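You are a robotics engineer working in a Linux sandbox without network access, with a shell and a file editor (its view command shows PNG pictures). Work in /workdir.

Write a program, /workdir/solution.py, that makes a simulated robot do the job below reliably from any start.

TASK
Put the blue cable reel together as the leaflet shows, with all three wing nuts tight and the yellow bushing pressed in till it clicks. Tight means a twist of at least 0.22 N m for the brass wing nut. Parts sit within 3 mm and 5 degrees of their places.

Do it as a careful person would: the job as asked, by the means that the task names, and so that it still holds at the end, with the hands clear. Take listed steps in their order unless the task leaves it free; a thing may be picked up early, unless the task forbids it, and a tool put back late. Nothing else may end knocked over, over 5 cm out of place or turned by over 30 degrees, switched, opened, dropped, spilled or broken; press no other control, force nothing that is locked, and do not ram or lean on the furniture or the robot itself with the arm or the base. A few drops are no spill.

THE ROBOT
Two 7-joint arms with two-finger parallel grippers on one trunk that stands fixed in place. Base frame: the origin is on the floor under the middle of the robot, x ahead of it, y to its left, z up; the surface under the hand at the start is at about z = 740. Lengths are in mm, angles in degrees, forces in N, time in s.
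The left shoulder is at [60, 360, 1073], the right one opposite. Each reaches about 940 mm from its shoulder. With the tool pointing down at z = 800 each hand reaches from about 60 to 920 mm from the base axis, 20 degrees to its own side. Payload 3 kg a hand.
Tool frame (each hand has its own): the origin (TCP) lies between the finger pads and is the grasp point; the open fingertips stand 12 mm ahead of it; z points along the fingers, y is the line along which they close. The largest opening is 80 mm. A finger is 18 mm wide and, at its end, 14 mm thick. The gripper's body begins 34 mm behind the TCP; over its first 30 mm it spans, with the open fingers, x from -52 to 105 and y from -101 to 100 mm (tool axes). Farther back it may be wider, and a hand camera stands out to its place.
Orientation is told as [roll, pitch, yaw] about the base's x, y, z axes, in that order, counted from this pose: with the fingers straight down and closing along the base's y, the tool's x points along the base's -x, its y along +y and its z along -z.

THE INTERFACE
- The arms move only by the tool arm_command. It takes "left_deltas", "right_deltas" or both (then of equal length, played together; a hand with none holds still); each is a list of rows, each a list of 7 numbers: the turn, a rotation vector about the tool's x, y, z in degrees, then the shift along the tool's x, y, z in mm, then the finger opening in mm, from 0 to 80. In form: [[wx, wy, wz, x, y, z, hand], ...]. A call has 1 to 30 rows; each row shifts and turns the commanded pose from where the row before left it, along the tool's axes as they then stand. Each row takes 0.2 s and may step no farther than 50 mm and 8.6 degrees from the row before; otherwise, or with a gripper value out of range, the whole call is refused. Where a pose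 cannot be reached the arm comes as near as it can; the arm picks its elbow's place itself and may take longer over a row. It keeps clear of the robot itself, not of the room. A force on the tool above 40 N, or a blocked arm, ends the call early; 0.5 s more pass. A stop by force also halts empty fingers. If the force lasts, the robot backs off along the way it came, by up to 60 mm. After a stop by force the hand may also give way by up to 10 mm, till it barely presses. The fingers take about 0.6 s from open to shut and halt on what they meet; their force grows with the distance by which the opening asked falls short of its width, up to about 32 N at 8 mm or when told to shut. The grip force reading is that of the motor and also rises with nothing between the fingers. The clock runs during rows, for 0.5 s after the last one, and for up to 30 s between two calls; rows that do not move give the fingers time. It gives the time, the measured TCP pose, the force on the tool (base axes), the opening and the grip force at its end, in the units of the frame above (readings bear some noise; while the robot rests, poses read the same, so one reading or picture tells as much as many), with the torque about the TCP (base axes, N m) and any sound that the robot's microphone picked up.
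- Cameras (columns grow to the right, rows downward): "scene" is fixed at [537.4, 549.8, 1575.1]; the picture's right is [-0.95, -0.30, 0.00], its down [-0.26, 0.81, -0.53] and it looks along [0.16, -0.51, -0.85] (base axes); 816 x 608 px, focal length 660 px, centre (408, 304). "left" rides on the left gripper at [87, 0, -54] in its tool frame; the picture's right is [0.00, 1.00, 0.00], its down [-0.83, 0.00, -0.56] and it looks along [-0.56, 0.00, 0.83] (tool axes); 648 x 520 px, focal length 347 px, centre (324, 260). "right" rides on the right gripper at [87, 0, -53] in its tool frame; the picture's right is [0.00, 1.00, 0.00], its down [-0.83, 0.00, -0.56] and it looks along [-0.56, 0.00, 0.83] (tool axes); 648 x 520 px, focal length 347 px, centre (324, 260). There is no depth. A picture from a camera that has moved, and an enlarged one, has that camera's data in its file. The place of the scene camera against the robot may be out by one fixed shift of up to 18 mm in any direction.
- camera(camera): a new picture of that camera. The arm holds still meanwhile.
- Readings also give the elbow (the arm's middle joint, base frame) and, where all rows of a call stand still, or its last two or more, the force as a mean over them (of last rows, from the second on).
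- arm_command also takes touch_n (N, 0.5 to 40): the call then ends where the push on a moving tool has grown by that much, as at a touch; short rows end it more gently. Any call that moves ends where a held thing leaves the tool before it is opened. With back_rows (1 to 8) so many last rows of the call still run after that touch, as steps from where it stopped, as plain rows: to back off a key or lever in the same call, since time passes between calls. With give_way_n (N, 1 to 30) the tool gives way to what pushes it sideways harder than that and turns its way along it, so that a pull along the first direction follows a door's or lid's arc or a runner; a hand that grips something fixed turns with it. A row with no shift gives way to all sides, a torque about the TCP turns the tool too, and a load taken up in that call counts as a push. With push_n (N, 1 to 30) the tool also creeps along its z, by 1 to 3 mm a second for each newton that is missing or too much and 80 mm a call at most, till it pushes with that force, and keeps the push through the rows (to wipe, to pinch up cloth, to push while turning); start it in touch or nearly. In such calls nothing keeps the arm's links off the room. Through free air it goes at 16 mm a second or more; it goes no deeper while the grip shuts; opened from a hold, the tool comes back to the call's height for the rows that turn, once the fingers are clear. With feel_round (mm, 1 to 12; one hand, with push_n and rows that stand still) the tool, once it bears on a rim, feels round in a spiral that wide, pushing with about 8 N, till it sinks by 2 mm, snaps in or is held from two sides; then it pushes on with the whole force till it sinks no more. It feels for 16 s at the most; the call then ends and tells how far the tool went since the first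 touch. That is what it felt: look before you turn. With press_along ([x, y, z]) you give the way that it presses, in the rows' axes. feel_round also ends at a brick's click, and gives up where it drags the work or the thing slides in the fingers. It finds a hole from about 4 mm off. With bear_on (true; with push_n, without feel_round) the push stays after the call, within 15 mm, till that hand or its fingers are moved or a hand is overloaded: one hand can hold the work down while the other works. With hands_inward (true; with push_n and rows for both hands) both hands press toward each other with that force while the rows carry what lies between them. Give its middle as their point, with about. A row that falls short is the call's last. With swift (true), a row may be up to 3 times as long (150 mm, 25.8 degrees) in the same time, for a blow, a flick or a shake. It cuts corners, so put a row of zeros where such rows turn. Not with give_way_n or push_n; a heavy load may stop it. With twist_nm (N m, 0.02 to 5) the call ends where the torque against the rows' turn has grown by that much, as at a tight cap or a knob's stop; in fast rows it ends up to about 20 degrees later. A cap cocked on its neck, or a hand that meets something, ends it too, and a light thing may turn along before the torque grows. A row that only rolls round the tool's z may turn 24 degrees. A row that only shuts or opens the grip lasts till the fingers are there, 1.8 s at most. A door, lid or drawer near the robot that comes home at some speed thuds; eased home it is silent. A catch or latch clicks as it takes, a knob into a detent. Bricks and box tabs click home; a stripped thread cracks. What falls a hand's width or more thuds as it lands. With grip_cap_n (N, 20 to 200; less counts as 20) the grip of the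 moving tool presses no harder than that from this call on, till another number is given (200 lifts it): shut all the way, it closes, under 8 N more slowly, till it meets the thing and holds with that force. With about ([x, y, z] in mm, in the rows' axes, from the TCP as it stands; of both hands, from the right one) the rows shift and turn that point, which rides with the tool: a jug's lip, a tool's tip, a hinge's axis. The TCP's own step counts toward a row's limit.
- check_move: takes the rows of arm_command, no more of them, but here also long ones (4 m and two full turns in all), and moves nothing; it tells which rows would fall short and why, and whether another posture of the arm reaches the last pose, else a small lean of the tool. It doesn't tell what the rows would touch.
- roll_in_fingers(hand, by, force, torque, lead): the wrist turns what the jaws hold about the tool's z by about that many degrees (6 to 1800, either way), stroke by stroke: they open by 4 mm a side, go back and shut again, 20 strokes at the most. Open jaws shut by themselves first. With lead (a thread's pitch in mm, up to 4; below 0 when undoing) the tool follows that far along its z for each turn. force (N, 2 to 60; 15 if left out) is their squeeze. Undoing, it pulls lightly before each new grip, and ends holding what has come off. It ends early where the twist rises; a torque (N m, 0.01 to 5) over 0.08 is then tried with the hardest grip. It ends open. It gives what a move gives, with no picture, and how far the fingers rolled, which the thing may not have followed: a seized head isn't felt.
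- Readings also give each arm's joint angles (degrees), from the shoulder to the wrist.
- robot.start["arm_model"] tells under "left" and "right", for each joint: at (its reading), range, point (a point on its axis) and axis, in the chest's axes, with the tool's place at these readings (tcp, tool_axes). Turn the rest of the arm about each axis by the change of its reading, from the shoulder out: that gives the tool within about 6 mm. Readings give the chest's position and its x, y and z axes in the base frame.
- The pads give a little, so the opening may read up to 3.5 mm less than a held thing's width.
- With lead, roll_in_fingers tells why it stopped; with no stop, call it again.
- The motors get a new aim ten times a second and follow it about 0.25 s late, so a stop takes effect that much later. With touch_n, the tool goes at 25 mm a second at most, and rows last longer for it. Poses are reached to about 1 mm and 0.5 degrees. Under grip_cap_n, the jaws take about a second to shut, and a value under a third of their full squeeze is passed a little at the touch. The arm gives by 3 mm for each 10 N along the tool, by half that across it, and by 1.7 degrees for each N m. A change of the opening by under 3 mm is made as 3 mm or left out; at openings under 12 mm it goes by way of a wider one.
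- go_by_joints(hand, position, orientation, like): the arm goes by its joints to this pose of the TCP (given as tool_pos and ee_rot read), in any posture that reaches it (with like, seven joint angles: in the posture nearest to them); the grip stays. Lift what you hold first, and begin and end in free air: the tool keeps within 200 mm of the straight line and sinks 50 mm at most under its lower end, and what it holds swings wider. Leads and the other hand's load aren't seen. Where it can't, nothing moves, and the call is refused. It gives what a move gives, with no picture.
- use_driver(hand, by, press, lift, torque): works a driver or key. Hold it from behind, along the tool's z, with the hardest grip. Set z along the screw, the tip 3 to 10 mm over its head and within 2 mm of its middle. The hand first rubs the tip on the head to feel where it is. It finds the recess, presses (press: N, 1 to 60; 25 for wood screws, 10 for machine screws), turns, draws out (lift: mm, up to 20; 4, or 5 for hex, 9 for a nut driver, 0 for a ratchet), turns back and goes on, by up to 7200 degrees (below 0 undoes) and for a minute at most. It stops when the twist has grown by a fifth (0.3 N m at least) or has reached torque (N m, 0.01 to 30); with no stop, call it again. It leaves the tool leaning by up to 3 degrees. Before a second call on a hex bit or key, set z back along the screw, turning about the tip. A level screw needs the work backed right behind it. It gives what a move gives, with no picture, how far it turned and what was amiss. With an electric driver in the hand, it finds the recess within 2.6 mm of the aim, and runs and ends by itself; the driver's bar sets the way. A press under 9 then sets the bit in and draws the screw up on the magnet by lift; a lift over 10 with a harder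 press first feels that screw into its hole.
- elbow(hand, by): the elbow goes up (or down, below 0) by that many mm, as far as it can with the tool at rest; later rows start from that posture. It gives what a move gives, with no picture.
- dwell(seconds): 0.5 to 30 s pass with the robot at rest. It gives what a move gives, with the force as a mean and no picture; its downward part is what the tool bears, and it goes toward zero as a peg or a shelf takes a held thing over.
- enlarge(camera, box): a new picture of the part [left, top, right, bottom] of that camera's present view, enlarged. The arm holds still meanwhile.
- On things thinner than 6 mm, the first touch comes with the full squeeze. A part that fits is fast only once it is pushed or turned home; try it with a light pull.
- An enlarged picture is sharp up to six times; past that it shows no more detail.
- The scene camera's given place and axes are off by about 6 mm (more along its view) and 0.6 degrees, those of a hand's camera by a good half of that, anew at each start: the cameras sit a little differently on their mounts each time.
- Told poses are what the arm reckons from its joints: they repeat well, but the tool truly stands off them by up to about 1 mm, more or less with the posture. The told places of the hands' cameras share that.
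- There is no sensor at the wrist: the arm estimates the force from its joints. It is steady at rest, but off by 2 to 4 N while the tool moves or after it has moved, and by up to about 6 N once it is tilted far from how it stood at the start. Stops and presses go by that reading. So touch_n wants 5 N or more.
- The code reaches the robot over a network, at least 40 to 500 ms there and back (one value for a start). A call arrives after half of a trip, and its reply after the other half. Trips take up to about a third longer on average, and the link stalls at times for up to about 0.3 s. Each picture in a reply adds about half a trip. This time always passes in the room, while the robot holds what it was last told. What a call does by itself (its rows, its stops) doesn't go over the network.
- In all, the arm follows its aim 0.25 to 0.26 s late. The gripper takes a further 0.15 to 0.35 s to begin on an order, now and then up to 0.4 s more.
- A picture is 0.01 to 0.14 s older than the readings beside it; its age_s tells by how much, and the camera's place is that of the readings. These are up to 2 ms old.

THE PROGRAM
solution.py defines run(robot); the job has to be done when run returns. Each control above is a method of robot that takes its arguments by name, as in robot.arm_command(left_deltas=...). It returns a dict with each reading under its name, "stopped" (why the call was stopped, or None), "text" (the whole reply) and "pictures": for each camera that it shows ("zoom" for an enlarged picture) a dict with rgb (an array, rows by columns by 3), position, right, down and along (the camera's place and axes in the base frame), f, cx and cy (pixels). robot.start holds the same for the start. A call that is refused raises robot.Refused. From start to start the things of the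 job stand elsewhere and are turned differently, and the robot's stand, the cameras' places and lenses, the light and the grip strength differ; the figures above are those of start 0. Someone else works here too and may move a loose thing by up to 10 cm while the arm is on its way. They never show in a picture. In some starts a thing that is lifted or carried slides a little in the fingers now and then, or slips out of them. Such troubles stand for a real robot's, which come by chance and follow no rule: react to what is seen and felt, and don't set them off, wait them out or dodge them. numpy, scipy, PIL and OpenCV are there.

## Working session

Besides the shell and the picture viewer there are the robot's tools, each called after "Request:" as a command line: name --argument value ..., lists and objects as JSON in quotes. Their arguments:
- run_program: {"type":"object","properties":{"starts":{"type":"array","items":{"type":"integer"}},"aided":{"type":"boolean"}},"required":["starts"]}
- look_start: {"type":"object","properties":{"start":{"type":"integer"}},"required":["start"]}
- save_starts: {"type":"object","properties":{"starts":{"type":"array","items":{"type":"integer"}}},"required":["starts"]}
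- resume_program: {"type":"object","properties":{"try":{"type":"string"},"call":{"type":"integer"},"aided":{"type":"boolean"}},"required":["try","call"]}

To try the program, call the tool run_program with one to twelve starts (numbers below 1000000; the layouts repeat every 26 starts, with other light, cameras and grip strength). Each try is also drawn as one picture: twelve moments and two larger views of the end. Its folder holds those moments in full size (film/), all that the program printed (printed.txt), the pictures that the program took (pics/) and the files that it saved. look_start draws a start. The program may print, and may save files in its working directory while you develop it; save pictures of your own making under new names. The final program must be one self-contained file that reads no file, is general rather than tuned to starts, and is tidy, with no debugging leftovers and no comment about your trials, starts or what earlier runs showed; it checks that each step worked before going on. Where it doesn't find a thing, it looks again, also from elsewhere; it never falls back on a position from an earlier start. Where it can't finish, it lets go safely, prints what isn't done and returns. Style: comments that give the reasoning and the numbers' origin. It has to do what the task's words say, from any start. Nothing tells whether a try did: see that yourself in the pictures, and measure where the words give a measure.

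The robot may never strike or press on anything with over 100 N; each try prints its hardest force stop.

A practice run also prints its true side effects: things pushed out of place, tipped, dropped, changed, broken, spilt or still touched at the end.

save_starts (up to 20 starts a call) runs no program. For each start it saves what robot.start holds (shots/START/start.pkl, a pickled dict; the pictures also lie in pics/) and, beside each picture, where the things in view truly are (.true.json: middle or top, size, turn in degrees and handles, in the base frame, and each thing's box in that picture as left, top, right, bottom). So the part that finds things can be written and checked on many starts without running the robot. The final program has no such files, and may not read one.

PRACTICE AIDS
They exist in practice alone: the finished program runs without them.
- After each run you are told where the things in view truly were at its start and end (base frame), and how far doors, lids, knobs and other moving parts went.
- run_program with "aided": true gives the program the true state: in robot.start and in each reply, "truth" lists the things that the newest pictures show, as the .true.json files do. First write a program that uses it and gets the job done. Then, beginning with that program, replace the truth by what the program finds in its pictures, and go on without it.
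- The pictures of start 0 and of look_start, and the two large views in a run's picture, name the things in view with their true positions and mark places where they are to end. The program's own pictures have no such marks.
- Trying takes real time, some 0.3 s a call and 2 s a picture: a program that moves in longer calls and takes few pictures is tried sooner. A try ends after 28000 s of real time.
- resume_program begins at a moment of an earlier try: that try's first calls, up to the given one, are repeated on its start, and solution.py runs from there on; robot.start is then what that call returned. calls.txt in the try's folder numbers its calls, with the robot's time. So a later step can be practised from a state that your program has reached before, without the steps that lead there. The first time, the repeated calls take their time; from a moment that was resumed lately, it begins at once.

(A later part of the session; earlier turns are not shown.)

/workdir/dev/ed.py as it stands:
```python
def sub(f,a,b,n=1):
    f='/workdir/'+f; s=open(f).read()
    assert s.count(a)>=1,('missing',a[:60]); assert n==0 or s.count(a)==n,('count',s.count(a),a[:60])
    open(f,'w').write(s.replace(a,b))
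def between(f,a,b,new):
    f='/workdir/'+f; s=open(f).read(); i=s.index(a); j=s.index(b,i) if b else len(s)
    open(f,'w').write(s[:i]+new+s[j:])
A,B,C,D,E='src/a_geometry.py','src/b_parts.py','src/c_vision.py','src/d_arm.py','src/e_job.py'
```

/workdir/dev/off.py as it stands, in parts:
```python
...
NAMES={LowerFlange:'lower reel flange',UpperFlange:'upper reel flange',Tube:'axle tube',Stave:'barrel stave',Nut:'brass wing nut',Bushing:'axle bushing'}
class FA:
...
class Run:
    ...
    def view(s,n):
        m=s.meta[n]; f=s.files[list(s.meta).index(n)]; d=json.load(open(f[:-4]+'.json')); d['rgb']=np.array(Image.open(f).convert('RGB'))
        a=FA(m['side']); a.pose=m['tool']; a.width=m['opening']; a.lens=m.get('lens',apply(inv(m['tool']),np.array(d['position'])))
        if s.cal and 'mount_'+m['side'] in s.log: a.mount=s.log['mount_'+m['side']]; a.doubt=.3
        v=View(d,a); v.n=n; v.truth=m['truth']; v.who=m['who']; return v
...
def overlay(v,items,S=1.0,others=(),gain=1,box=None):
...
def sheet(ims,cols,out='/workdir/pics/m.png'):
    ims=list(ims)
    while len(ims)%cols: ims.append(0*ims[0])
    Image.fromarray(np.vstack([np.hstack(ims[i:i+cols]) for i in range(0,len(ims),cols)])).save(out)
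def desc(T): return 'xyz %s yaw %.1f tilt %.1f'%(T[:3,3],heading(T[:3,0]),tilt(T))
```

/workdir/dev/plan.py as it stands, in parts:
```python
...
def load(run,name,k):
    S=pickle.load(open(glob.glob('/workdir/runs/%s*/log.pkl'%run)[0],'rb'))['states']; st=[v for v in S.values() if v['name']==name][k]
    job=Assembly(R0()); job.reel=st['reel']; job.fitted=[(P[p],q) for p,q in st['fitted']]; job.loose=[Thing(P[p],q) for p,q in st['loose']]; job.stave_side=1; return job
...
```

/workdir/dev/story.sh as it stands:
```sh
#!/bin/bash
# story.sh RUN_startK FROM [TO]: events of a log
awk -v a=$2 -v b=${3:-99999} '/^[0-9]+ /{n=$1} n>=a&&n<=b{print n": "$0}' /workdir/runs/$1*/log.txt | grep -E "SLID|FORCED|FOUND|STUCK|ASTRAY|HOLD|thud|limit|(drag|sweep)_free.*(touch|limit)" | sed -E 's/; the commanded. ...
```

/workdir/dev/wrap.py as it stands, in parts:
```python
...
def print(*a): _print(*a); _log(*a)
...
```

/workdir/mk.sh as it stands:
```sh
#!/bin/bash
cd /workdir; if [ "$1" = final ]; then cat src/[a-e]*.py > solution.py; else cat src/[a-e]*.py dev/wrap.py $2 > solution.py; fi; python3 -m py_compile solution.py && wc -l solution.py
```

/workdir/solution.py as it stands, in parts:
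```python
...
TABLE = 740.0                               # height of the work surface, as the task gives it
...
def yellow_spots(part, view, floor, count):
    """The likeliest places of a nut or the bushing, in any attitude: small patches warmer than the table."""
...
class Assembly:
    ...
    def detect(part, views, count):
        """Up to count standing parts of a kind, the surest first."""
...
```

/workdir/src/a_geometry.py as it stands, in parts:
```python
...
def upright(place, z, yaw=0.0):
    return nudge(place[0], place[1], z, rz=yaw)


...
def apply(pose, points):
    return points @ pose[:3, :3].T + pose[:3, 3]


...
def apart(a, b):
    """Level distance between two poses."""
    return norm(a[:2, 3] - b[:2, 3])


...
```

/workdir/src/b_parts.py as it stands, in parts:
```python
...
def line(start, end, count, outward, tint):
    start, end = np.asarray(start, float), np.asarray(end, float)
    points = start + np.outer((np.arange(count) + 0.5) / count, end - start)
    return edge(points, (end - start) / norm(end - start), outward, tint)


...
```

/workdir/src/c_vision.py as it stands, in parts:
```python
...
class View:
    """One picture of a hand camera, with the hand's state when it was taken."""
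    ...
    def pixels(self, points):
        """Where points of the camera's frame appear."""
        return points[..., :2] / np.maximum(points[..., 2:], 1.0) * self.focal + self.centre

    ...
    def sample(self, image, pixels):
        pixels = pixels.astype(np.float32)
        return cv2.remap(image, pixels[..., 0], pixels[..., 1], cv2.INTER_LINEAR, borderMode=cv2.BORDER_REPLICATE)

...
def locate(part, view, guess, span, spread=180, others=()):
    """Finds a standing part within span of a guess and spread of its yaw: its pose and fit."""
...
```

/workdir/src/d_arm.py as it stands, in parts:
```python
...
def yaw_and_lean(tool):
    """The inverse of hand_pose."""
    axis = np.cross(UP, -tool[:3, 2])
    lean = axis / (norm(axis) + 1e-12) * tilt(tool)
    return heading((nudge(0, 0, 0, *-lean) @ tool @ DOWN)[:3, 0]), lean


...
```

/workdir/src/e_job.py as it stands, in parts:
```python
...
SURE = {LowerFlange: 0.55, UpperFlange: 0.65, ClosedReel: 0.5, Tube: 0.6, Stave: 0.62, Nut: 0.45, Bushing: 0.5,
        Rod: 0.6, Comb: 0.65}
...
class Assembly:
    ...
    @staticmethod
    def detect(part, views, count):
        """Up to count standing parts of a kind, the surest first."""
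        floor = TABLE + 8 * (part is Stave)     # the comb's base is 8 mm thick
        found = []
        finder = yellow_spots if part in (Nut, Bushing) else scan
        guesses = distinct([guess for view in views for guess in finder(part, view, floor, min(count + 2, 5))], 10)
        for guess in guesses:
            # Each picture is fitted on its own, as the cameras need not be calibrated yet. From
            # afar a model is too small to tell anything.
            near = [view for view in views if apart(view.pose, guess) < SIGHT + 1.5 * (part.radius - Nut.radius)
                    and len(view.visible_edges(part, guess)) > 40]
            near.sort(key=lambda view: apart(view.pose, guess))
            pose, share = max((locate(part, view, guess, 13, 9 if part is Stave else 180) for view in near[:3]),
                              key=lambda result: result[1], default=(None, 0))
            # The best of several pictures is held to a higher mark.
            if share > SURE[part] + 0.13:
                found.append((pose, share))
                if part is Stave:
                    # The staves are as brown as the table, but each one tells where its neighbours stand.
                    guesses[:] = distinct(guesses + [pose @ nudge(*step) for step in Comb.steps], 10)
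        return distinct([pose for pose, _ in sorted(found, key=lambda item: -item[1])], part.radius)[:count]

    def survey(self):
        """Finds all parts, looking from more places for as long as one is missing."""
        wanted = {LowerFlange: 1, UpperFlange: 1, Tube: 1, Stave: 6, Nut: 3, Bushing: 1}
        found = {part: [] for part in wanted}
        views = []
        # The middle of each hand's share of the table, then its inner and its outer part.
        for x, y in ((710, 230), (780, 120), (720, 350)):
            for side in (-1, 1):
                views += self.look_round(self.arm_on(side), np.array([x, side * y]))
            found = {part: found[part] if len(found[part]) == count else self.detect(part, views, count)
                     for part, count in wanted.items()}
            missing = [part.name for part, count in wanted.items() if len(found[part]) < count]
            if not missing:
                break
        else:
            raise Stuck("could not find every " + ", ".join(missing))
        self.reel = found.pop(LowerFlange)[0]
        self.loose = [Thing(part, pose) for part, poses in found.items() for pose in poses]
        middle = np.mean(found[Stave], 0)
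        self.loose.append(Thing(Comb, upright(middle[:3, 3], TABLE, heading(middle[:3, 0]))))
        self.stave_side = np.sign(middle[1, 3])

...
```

```bash
cd /workdir; for s in 21 14 15 17 20; do echo "## $s"; dev/story.sh 067_start$s 0 | grep -v "cost 0 "; done; python3 - <<'E'
import pickle,glob,numpy as np
np.set_printoptions(precision=0,suppress=True)
for s in (21,14,15,17,20):
    S=pickle.load(open(f'/workdir/runs/067_start{s}/log.pkl','rb')); st=list(S['states'].values())[0]
    print(s,[(p[:4],q[:2,3]) for p,q in st['loose'] if p in('wing nut','bushing')])
E
```

```text
## 21
157: HOLD left stave cost 78 w7 lean 8 -> 8 [710 126 748 ] y57 t0
247: !! STUCK fit_nut no way to grip the nut [take, stand_free, drag_free]
257: FOUND nut [ 612 -242 740 ] y59 t0 z2 1 xup 0  truetilt 0
514: FOUND bushing [ 605 -209 740 ] y134 t0 z2 1 xup 0  truetilt 0
## 14
113: HOLD left stave cost 198 w7 lean 10 -> 10 [736 86 748 ] y57 t0
## 15
## 17
147: HOLD left stave cost 71 w70 lean 21 -> 21 [726 465 742] y-30 t0
170: FOUND stave [726 464 740 ] y-28 t0 z2 1 xup 0  truetilt 0
214: HOLD left stave cost 78 w7 lean 8 -> 8 [741 78 748 ] y57 t0
## 20
93: HOLD left stave cost 48 w7 lean 8 -> 8 [754 60 748 ] y58 t0
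137: HOLD left stave cost 240 w7 lean 16 -> 16 [753 60 748 ] y58 t0
205: HOLD left stave cost 48 w7 lean 8 -> 8 [741 54 748 ] y57 t0
21 [('wing', array([615., -83.])), ('wing', array([635., 346.])), ('wing', array([601., 290.])), ('bush', array([608., -95.]))]
14 [('wing', array([650., 317.])), ('wing', array([ 572., -204.])), ('wing', array([583., 294.])), ('bush', array([580., -98.]))]
15 [('wing', array([ 599., -324.])), ('wing', array([579., 293.])), ('wing', array([581., 375.])), ('bush', array([ 596., -149.]))]
17 [('wing', array([660., 304.])), ('wing', array([567., 209.])), ('wing', array([ 663., -208.])), ('bush', array([ 603., -193.]))]
20 [('wing', array([ 601., -244.])), ('wing', array([632., 395.])), ('wing', array([559., 295.])), ('bush', array([ 574., -177.]))]
```

```bash
cd /workdir; ./mk.sh final; cmp solution.py old/solution_066.py && echo "same as tested"; cat > dev/t21.py <<'E'
exec(open('/workdir/dev/off.py').read())
R=Run(67,cal=False,start=21)
ns=[n for n,m in R.meta.items() if 'survey' in m['who']]
views=[R.view(n) for n in ns]; print(ns)
for part,count in ((Bushing,1),(Nut,3),(Nut,5)):
    print(part.name,count,[p[:2,3].round() for p in Assembly.detect(part,views,count)])
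for f in R.fits:
    if 'detect' in f['who'] or f['views'][0] in ns:
        if f['part']=='wing nut' and f['share']>.5: print(f['views'],'%.2f'%f['share'],f['T'][:2,3])
for v in views: print(v.n,[s[:2,3].round() for s in yellow_spots(Nut,v,TABLE,5)])
E
python3 dev/t21.py; for s in 14 15 20; do echo "## $s"; ls runs/066_start$s/pics | grep png | tr '\n' ' ' | sed 's/.png//g; s/_left/l/g; s/_right/r/g' | cut -c1-2000 | tail -c 420; echo; done
```

```text
2134 solution.py
same as tested
[3, 5, 8, 10]
bushing 1 [array([608., -95.])]
wing nut 3 [array([615., -83.]), array([635., 346.]), array([601., 290.])]
wing nut 5 [array([615., -83.]), array([635., 346.]), array([601., 290.]), array([ 616., -240.])]
[3] 0.82 [ 616.11 -239.57]
[5] 0.68 [ 611.45 -238.4 ]
[10] 0.68 [629.95 339.11]
[8] 0.89 [634.77 346.12]
[8] 0.87 [601.44 289.61]
[10] 0.72 [596.27 282.95]
[8] 0.90 [614.83 -82.55]
[10] 0.51 [844.76 261.57]
3 [array([614., -93.]), array([ 604., -100.]), array([ 613., -239.])]
5 [array([ 608., -118.]), array([ 613., -244.])]
8 [array([631., 343.]), array([599., 288.]), array([615., -68.]), array([814., 253.]), array([761., 386.])]
10 [array([599., 286.]), array([631., 341.]), array([835., 265.]), array([756., 241.]), array([857., 246.])]
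## 14
000l 000r 000_scene 003r 006r 010l 012l 015l 017l 020l 022l 025l 030l 040l 044r 047r 049r 052r 056l 059l 061l 064l 070l 078l 087l 093l 101l 113l 118l 126l 138l 143l 151l 162l 168l 175l 187l 192l 200l 211l 216l 224l 235l 238r 246r 255r 264r 266r 271r 280r 337l 342l 345l 347l 349l 351l 354l 356l 361l 368l 422l 427l 434l 492r 497r 504r 521r 

## 15
000l 000r 000_scene 002r 004r 008l 011l 014l 016l 019l 026l 029l 034l 044l 048r 051r 053r 056r 060l 063l 065l 068l 073l 082l 091l 097l 105l 112l 118l 130l 135l 143l 155l 160l 168l 179l 184l 192l 203l 208l 216l 227l 232l 240l 250l 257r 265r 274r 283r 285r 290r 293r 295r 297r 300r 302r 304r 309r 318r 374l 379l 388l 440l 445l 453l 505r 510r 518r 534r 

## 20
000l 000r 000_scene 002r 004r 008l 011l 014l 016l 019l 026l 029l 034l 044l 048r 051r 053r 060r 064l 066l 069l 071l 077l 085l 094l 099l 108l 119l 124l 132l 144l 149l 157l 168l 173l 187l 192l 195l 197l 202l 211l 222l 227l 235l 246l 251l 259l 269l 273r 278r 285r 294r 296r 301r 310r 380l 385l 394l 450l 455l 463l 515r 520r 526r 528r 530r 533r 535r 537r 542r 549r 565r 
```

```bash
cd /workdir; python3 - <<'E'
import cv2,json,numpy as np
from PIL import Image
ims=[]
for s,a,b in ((14,'342_left','345_left'),(15,'290_right','293_right'),(20,'526_right','528_right')):
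    col=[]
    for n in (a,b):
        f=f'runs/066_start{s}/pics/{n}.png'; im=np.array(Image.open(f).convert('RGB')); im=cv2.resize(im,None,fx=.75,fy=.75,interpolation=cv2.INTER_AREA)
        cv2.putText(im,f'{s} {n}',(4,20),0,0.6,(255,0,255),2); col.append(im); print(s,n,np.round(json.load(open(f[:-4]+'.json'))['position']))
    ims.append(np.vstack(col))
Image.fromarray(np.hstack(ims)).save('pics/moved.png')
E
```

```text
14 342_left [556. 372. 840.]
14 345_left [ 512.  199. 1023.]
15 290_right [ 613. -408.  841.]
15 293_right [ 511. -231. 1023.]
20 526_right [ 511.  -84. 1024.]
20 528_right [ 504. -258. 1024.]
```

View /workdir/pics/moved.png

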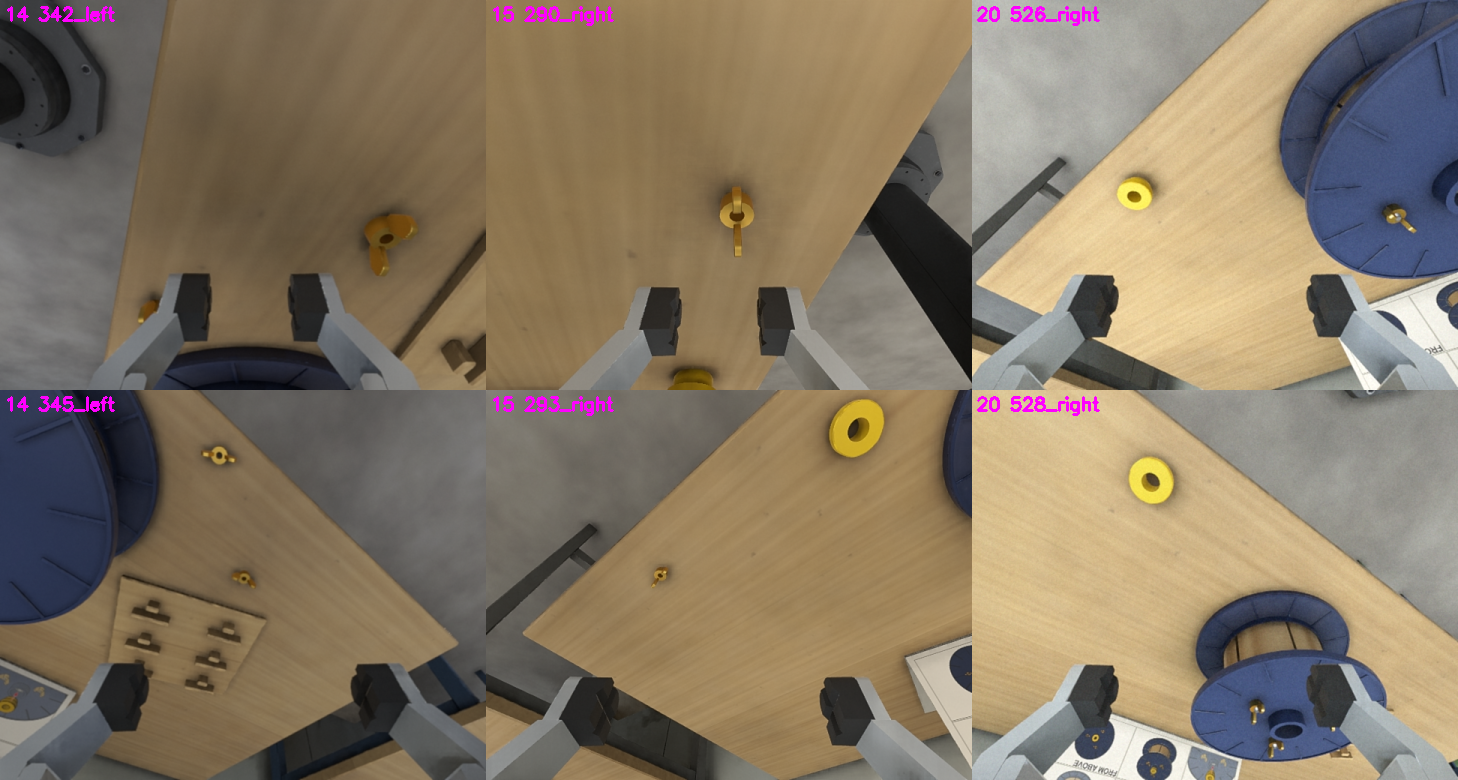

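```bash
cd /workdir; cat > dev/t15.py <<'E'
exec(open('/workdir/dev/off.py').read())
rows=[]
for d in sorted(glob.glob('/workdir/runs/0[56]*_start*/log.pkl')):
    S=pickle.load(open(d,'rb')); best={}
    for f in S['fits']:
        if f['part']=='wing nut' and f['who']=='locate<grip': best[f['views'][0]]=max(best.get(f['views'][0],0),f['share'])
    rows+=[(round(s,2),d.split('/')[3],n) for n,s in best.items()]
rows.sort(); print(len(rows),np.percentile([r[0] for r in rows],[2,5,10,25,50])); print([(float(a),b,c) for a,b,c in rows if .25<a<.56])
print([(float(a),c) for a,b,c in rows if b=='067_start15'])
# the picture of the false alarm, with the calibration of the logged rerun
R=Run(67,start=15); m=[m for m in R.meta.values() if m['side']=='right'][0]
f='/workdir/runs/066_start15/pics/290_right.png'; d=json.load(open(f[:-4]+'.json')); d['rgb']=np.array(Image.open(f).convert('RGB'))
cam=np.eye(4); cam[:3,:3]=np.transpose([d['right'],d['down'],d['along']]); cam[:3,3]=d['position']
v0=R.view(m['n']); a=FA('right'); a.pose=cam@inv(v0.told)@v0.tool; a.width=30; a.lens=m['lens']; a.mount=R.log['mount_right']; a.doubt=.3
v=View(d,a); v.n=290; print('tool',desc(a.pose),yaw_and_lean(a.pose)[0])
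ims=[]
for g in (upright((599,-324),740,100),upright((599,-324),740,yaw_and_lean(a.pose)[0]),upright((596,-319),740,100)):
    T,s=locate(Nut,v,g,12,16); print(desc(T),s); ims.append(overlay(v,[(Nut,T)],4,(),box=(280,230,390,360)))
sheet(ims,3)
E
python3 dev/t15.py
```

```text
456 [0.   0.59 0.63 0.69 0.73]
[(0.47, '057_start108', 338), (0.49, '054_start61', 420), (0.51, '057_start114', 304), (0.55, '060_start157', 397), (0.55, '064_start166', 34)]
[(0.69, 241), (0.7, 312), (0.71, 374)]
tool xyz [ 599.3  -321.78  788.21] yaw -79.6 tilt 0.2 100.35689175999845
xyz [ 594.75 -336.38  740.  ] yaw 105.5 tilt 0.0 0.4230769230769231
xyz [ 594.74 -336.39  740.  ] yaw 105.5 tilt 0.0 0.4230769230769231
xyz [ 590.1  -316.75  740.  ] yaw 101.7 tilt 0.0 0.2948717948717949
```

View /workdir/pics/m.png

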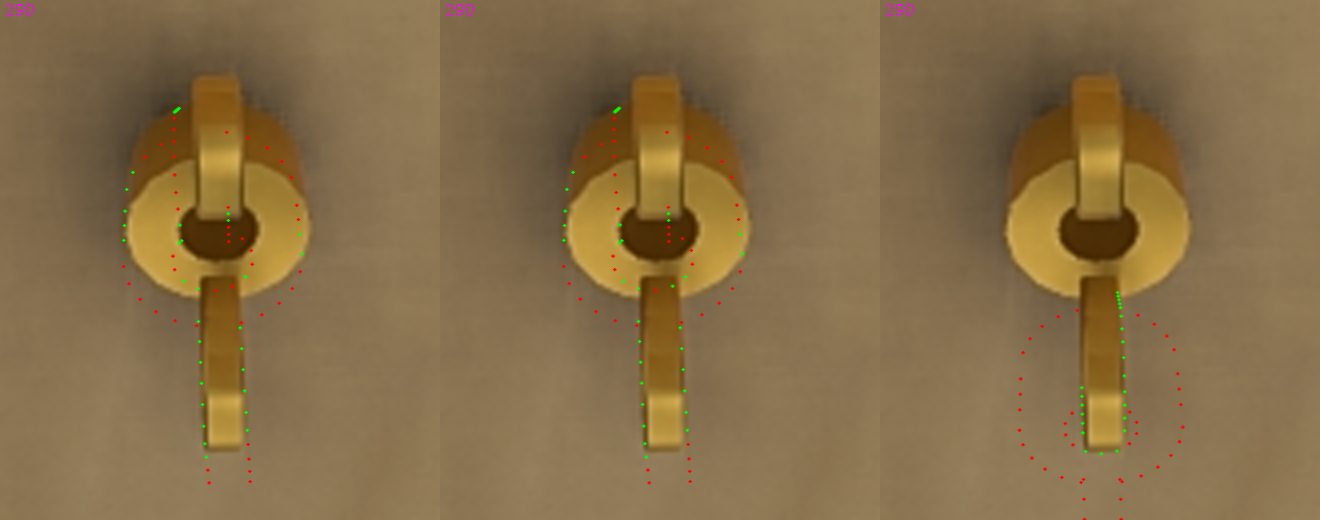

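```bash
cd /workdir; python3 - <<'E'
exec(open('dev/ed.py').read())
sub(E,'''    def detect(part, views, count):
        """Up to count standing parts of a kind, the surest first."""''','''    def detect(part, views, count, taken=()):
        """Up to count standing parts of a kind, the surest first, at least 35 mm from the places that are taken."""''')
sub(E,'''            if share > SURE[part] + 0.13:
''','''            if share > SURE[part] + 0.13 and all(apart(pose, other) > 35 for other in taken):
''')
sub(E,'Stave: 6, Nut: 3, Bushing: 1}','Stave: 6, Bushing: 1, Nut: 3}')
sub(E,'''            found = {part: found[part] if len(found[part]) == count else self.detect(part, views, count)
                     for part, count in wanted.items()}
''','''            for part, count in wanted.items():
                if len(found[part]) < count:
                    # From afar, a piece of the bushing's outline can pass for a nut's.
                    found[part] = self.detect(part, views, count, found[Bushing] if part is Nut else ())
''')
E
awk 'length>120' src/*.py
cat > dev/survey.py <<'E'
exec(open('/workdir/dev/off.py').read())
for d in sorted(glob.glob('/workdir/runs/0%s_start*/log.pkl'%sys.argv[1])):
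    name=d.split('/')[3]; R=Run(int(name[:3]),cal=False,start=name.split('start')[1])
    ns=[n for n,m in R.meta.items() if 'survey' in m['who']]
    if not ns: continue
    views=[R.view(n) for n in ns]; truth=[t for v in views for t in v.truth]
    b=Assembly.detect(Bushing,views,1); nuts=Assembly.detect(Nut,views,5,b)
    err=lambda part,ps:[int(min(norm(p[:2,3]-t['centre'][:2]) for t in truth if t['name']==NAMES[part])) for p in ps]
    print(name,len(ns),err(Bushing,b),err(Nut,nuts),flush=True)
E
(timeout 550 python3 dev/survey.py '6[17]' > /tmp/s1.txt 2>&1 &  timeout 550 python3 dev/survey.py '5[59]' > /tmp/s2.txt 2>&1; wait); cat /tmp/s1.txt /tmp/s2.txt | paste - -
```

```text
Traceback (most recent call last):	  File "/workdir/dev/survey.py", line 1, in <module>
  File "<string>", line 4, in <module>	FileNotFoundError: [Errno 2] No such file or directory: '/workdir/pics/m.png'
055_start64 4 [5] [8, 7, 2, 70]	055_start78 4 [0] [1, 3, 1]
055_start79 4 [3] [4, 3, 3]	055_start80 4 [4] [9, 1, 8]
055_start81 4 [7] [6, 2, 4]	055_start82 8 [8] [6, 3, 3]
055_start83 4 [6] [4, 4, 6]	055_start84 4 [5] [5, 2, 1]
055_start85 4 [1] [6, 6, 5]	055_start86 4 [4] [3, 4, 6]
055_start87 4 [4] [2, 2, 3]	055_start88 4 [4] [1, 2, 3]
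059_start105 4 [5] [1, 5, 1]	059_start107 4 [0] [4, 4, 3]
059_start109 4 [6] [4, 8, 5]	059_start111 4 [4] [4, 4, 5]
059_start116 4 [3] [1, 3, 0]	059_start130 4 [6] [4, 6, 4]
059_start131 4 [2] [0, 1, 1]	059_start132 4 [2] [1, 5, 7]
059_start133 4 [0] [2, 3, 1]	059_start134 4 [1] [5, 2, 2]
059_start135 4 [3] [4, 5, 3]	059_start136 4 [6] [2, 3, 4]
```

```bash
cd /workdir; (timeout 560 python3 dev/survey.py '6[17]' > /tmp/s1.txt 2>&1 &  timeout 560 python3 dev/survey.py '60' > /tmp/s2.txt 2>&1; wait); cat /tmp/s1.txt /tmp/s2.txt | paste - -; ./mk.sh final; diff old/solution_066.py solution.py
```

```text
061_start162 4 [3] [3, 3, 3]	061_start163 4 [5] [3, 1, 2]
061_start164 4 [3] [1, 5, 5]	061_start165 4 [2] [2, 5, 2]
061_start166 4 [4] [3, 5, 1]	061_start167 4 [8] [5, 7, 5]
061_start168 4 [5] [5, 0, 2]	061_start182 4 [2] [3, 4, 0]
061_start183 4 [4] [5, 3, 1]	061_start184 4 [4] [4, 2, 2]
061_start185 4 [6] [6, 1, 2]	061_start186 4 [4] [2, 2, 2]
067_start14 4 [4] [5, 3, 5]	067_start15 4 [6] [5, 2, 2]
067_start17 4 [5] [3, 1, 3]	067_start20 4 [2] [4, 3, 2]
067_start21 4 [3] [6, 7, 4]	060_start137 4 [0] [0, 5, 6]
060_start138 4 [1] [2, 2, 2]	060_start139 4 [3] [2, 3, 3]
060_start140 4 [3] [4, 1, 5]	060_start141 4 [2] [3, 3, 5]
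060_start142 4 [3] [3, 5, 3]	060_start156 4 [4] [1, 1, 2]
060_start157 4 [3] [6, 3, 1]	060_start158 4 [1] [2, 2, 3]
060_start159 4 [4] [5, 4, 0]	060_start160 4 [2] [1, 1, 2]
060_start161 4 [3] [3, 2, 0]	
2136 solution.py
1376,1377c1376,1377
<     def detect(part, views, count):
<         """Up to count standing parts of a kind, the surest first."""
---
>     def detect(part, views, count, taken=()):
>         """Up to count standing parts of a kind, the surest first, at least 35 mm from the places that are taken."""
1391c1391
<             if share > SURE[part] + 0.13:
---
>             if share > SURE[part] + 0.13 and all(apart(pose, other) > 35 for other in taken):
1400c1400
<         wanted = {LowerFlange: 1, UpperFlange: 1, Tube: 1, Stave: 6, Nut: 3, Bushing: 1}
---
>         wanted = {LowerFlange: 1, UpperFlange: 1, Tube: 1, Stave: 6, Bushing: 1, Nut: 3}
1407,1408c1407,1410
<             found = {part: found[part] if len(found[part]) == count else self.detect(part, views, count)
<                      for part, count in wanted.items()}
---
>             for part, count in wanted.items():
>                 if len(found[part]) < count:
>                     # From afar, a piece of the bushing's outline can pass for a nut's.
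>                     found[part] = self.detect(part, views, count, found[Bushing] if part is Nut else ())
```

```bash
cd /workdir; cat > dev/leaf.py <<'E'
exec(open('/workdir/dev/off.py').read())
ims=[]
for run,st in ((67,14),(67,15),(67,17),(67,20),(67,21),(61,162),(61,163),(61,164),(61,165),(61,166),(61,167),(61,168)):
    R=Run(run,start=st); ns=[n for n,m in R.meta.items() if 'survey' in m['who']]
    v=R.view(ns[0])
    xs,ys=np.meshgrid(np.arange(1120,800,-1.),np.arange(240,-240,-1.),indexing='ij')
    im=np.clip(v.sample(v.rgb,v.pixels(apply(inv(v.pose),np.stack([xs,ys,0*xs+TABLE],-1))))[...,:3],0,255).astype(np.uint8).copy()
    for x,c in ((928,(255,0,0)),(1000,(0,255,0))): cv2.line(im,(0,1120-x),(479,1120-x),c,1)
    cv2.putText(im,str(st),(4,16),0,.6,(255,0,255),2); ims.append(cv2.resize(im,None,fx=.75,fy=.75,interpolation=cv2.INTER_AREA))
sheet(ims,4)
E
python3 dev/leaf.py
```

```text
(no output)
```

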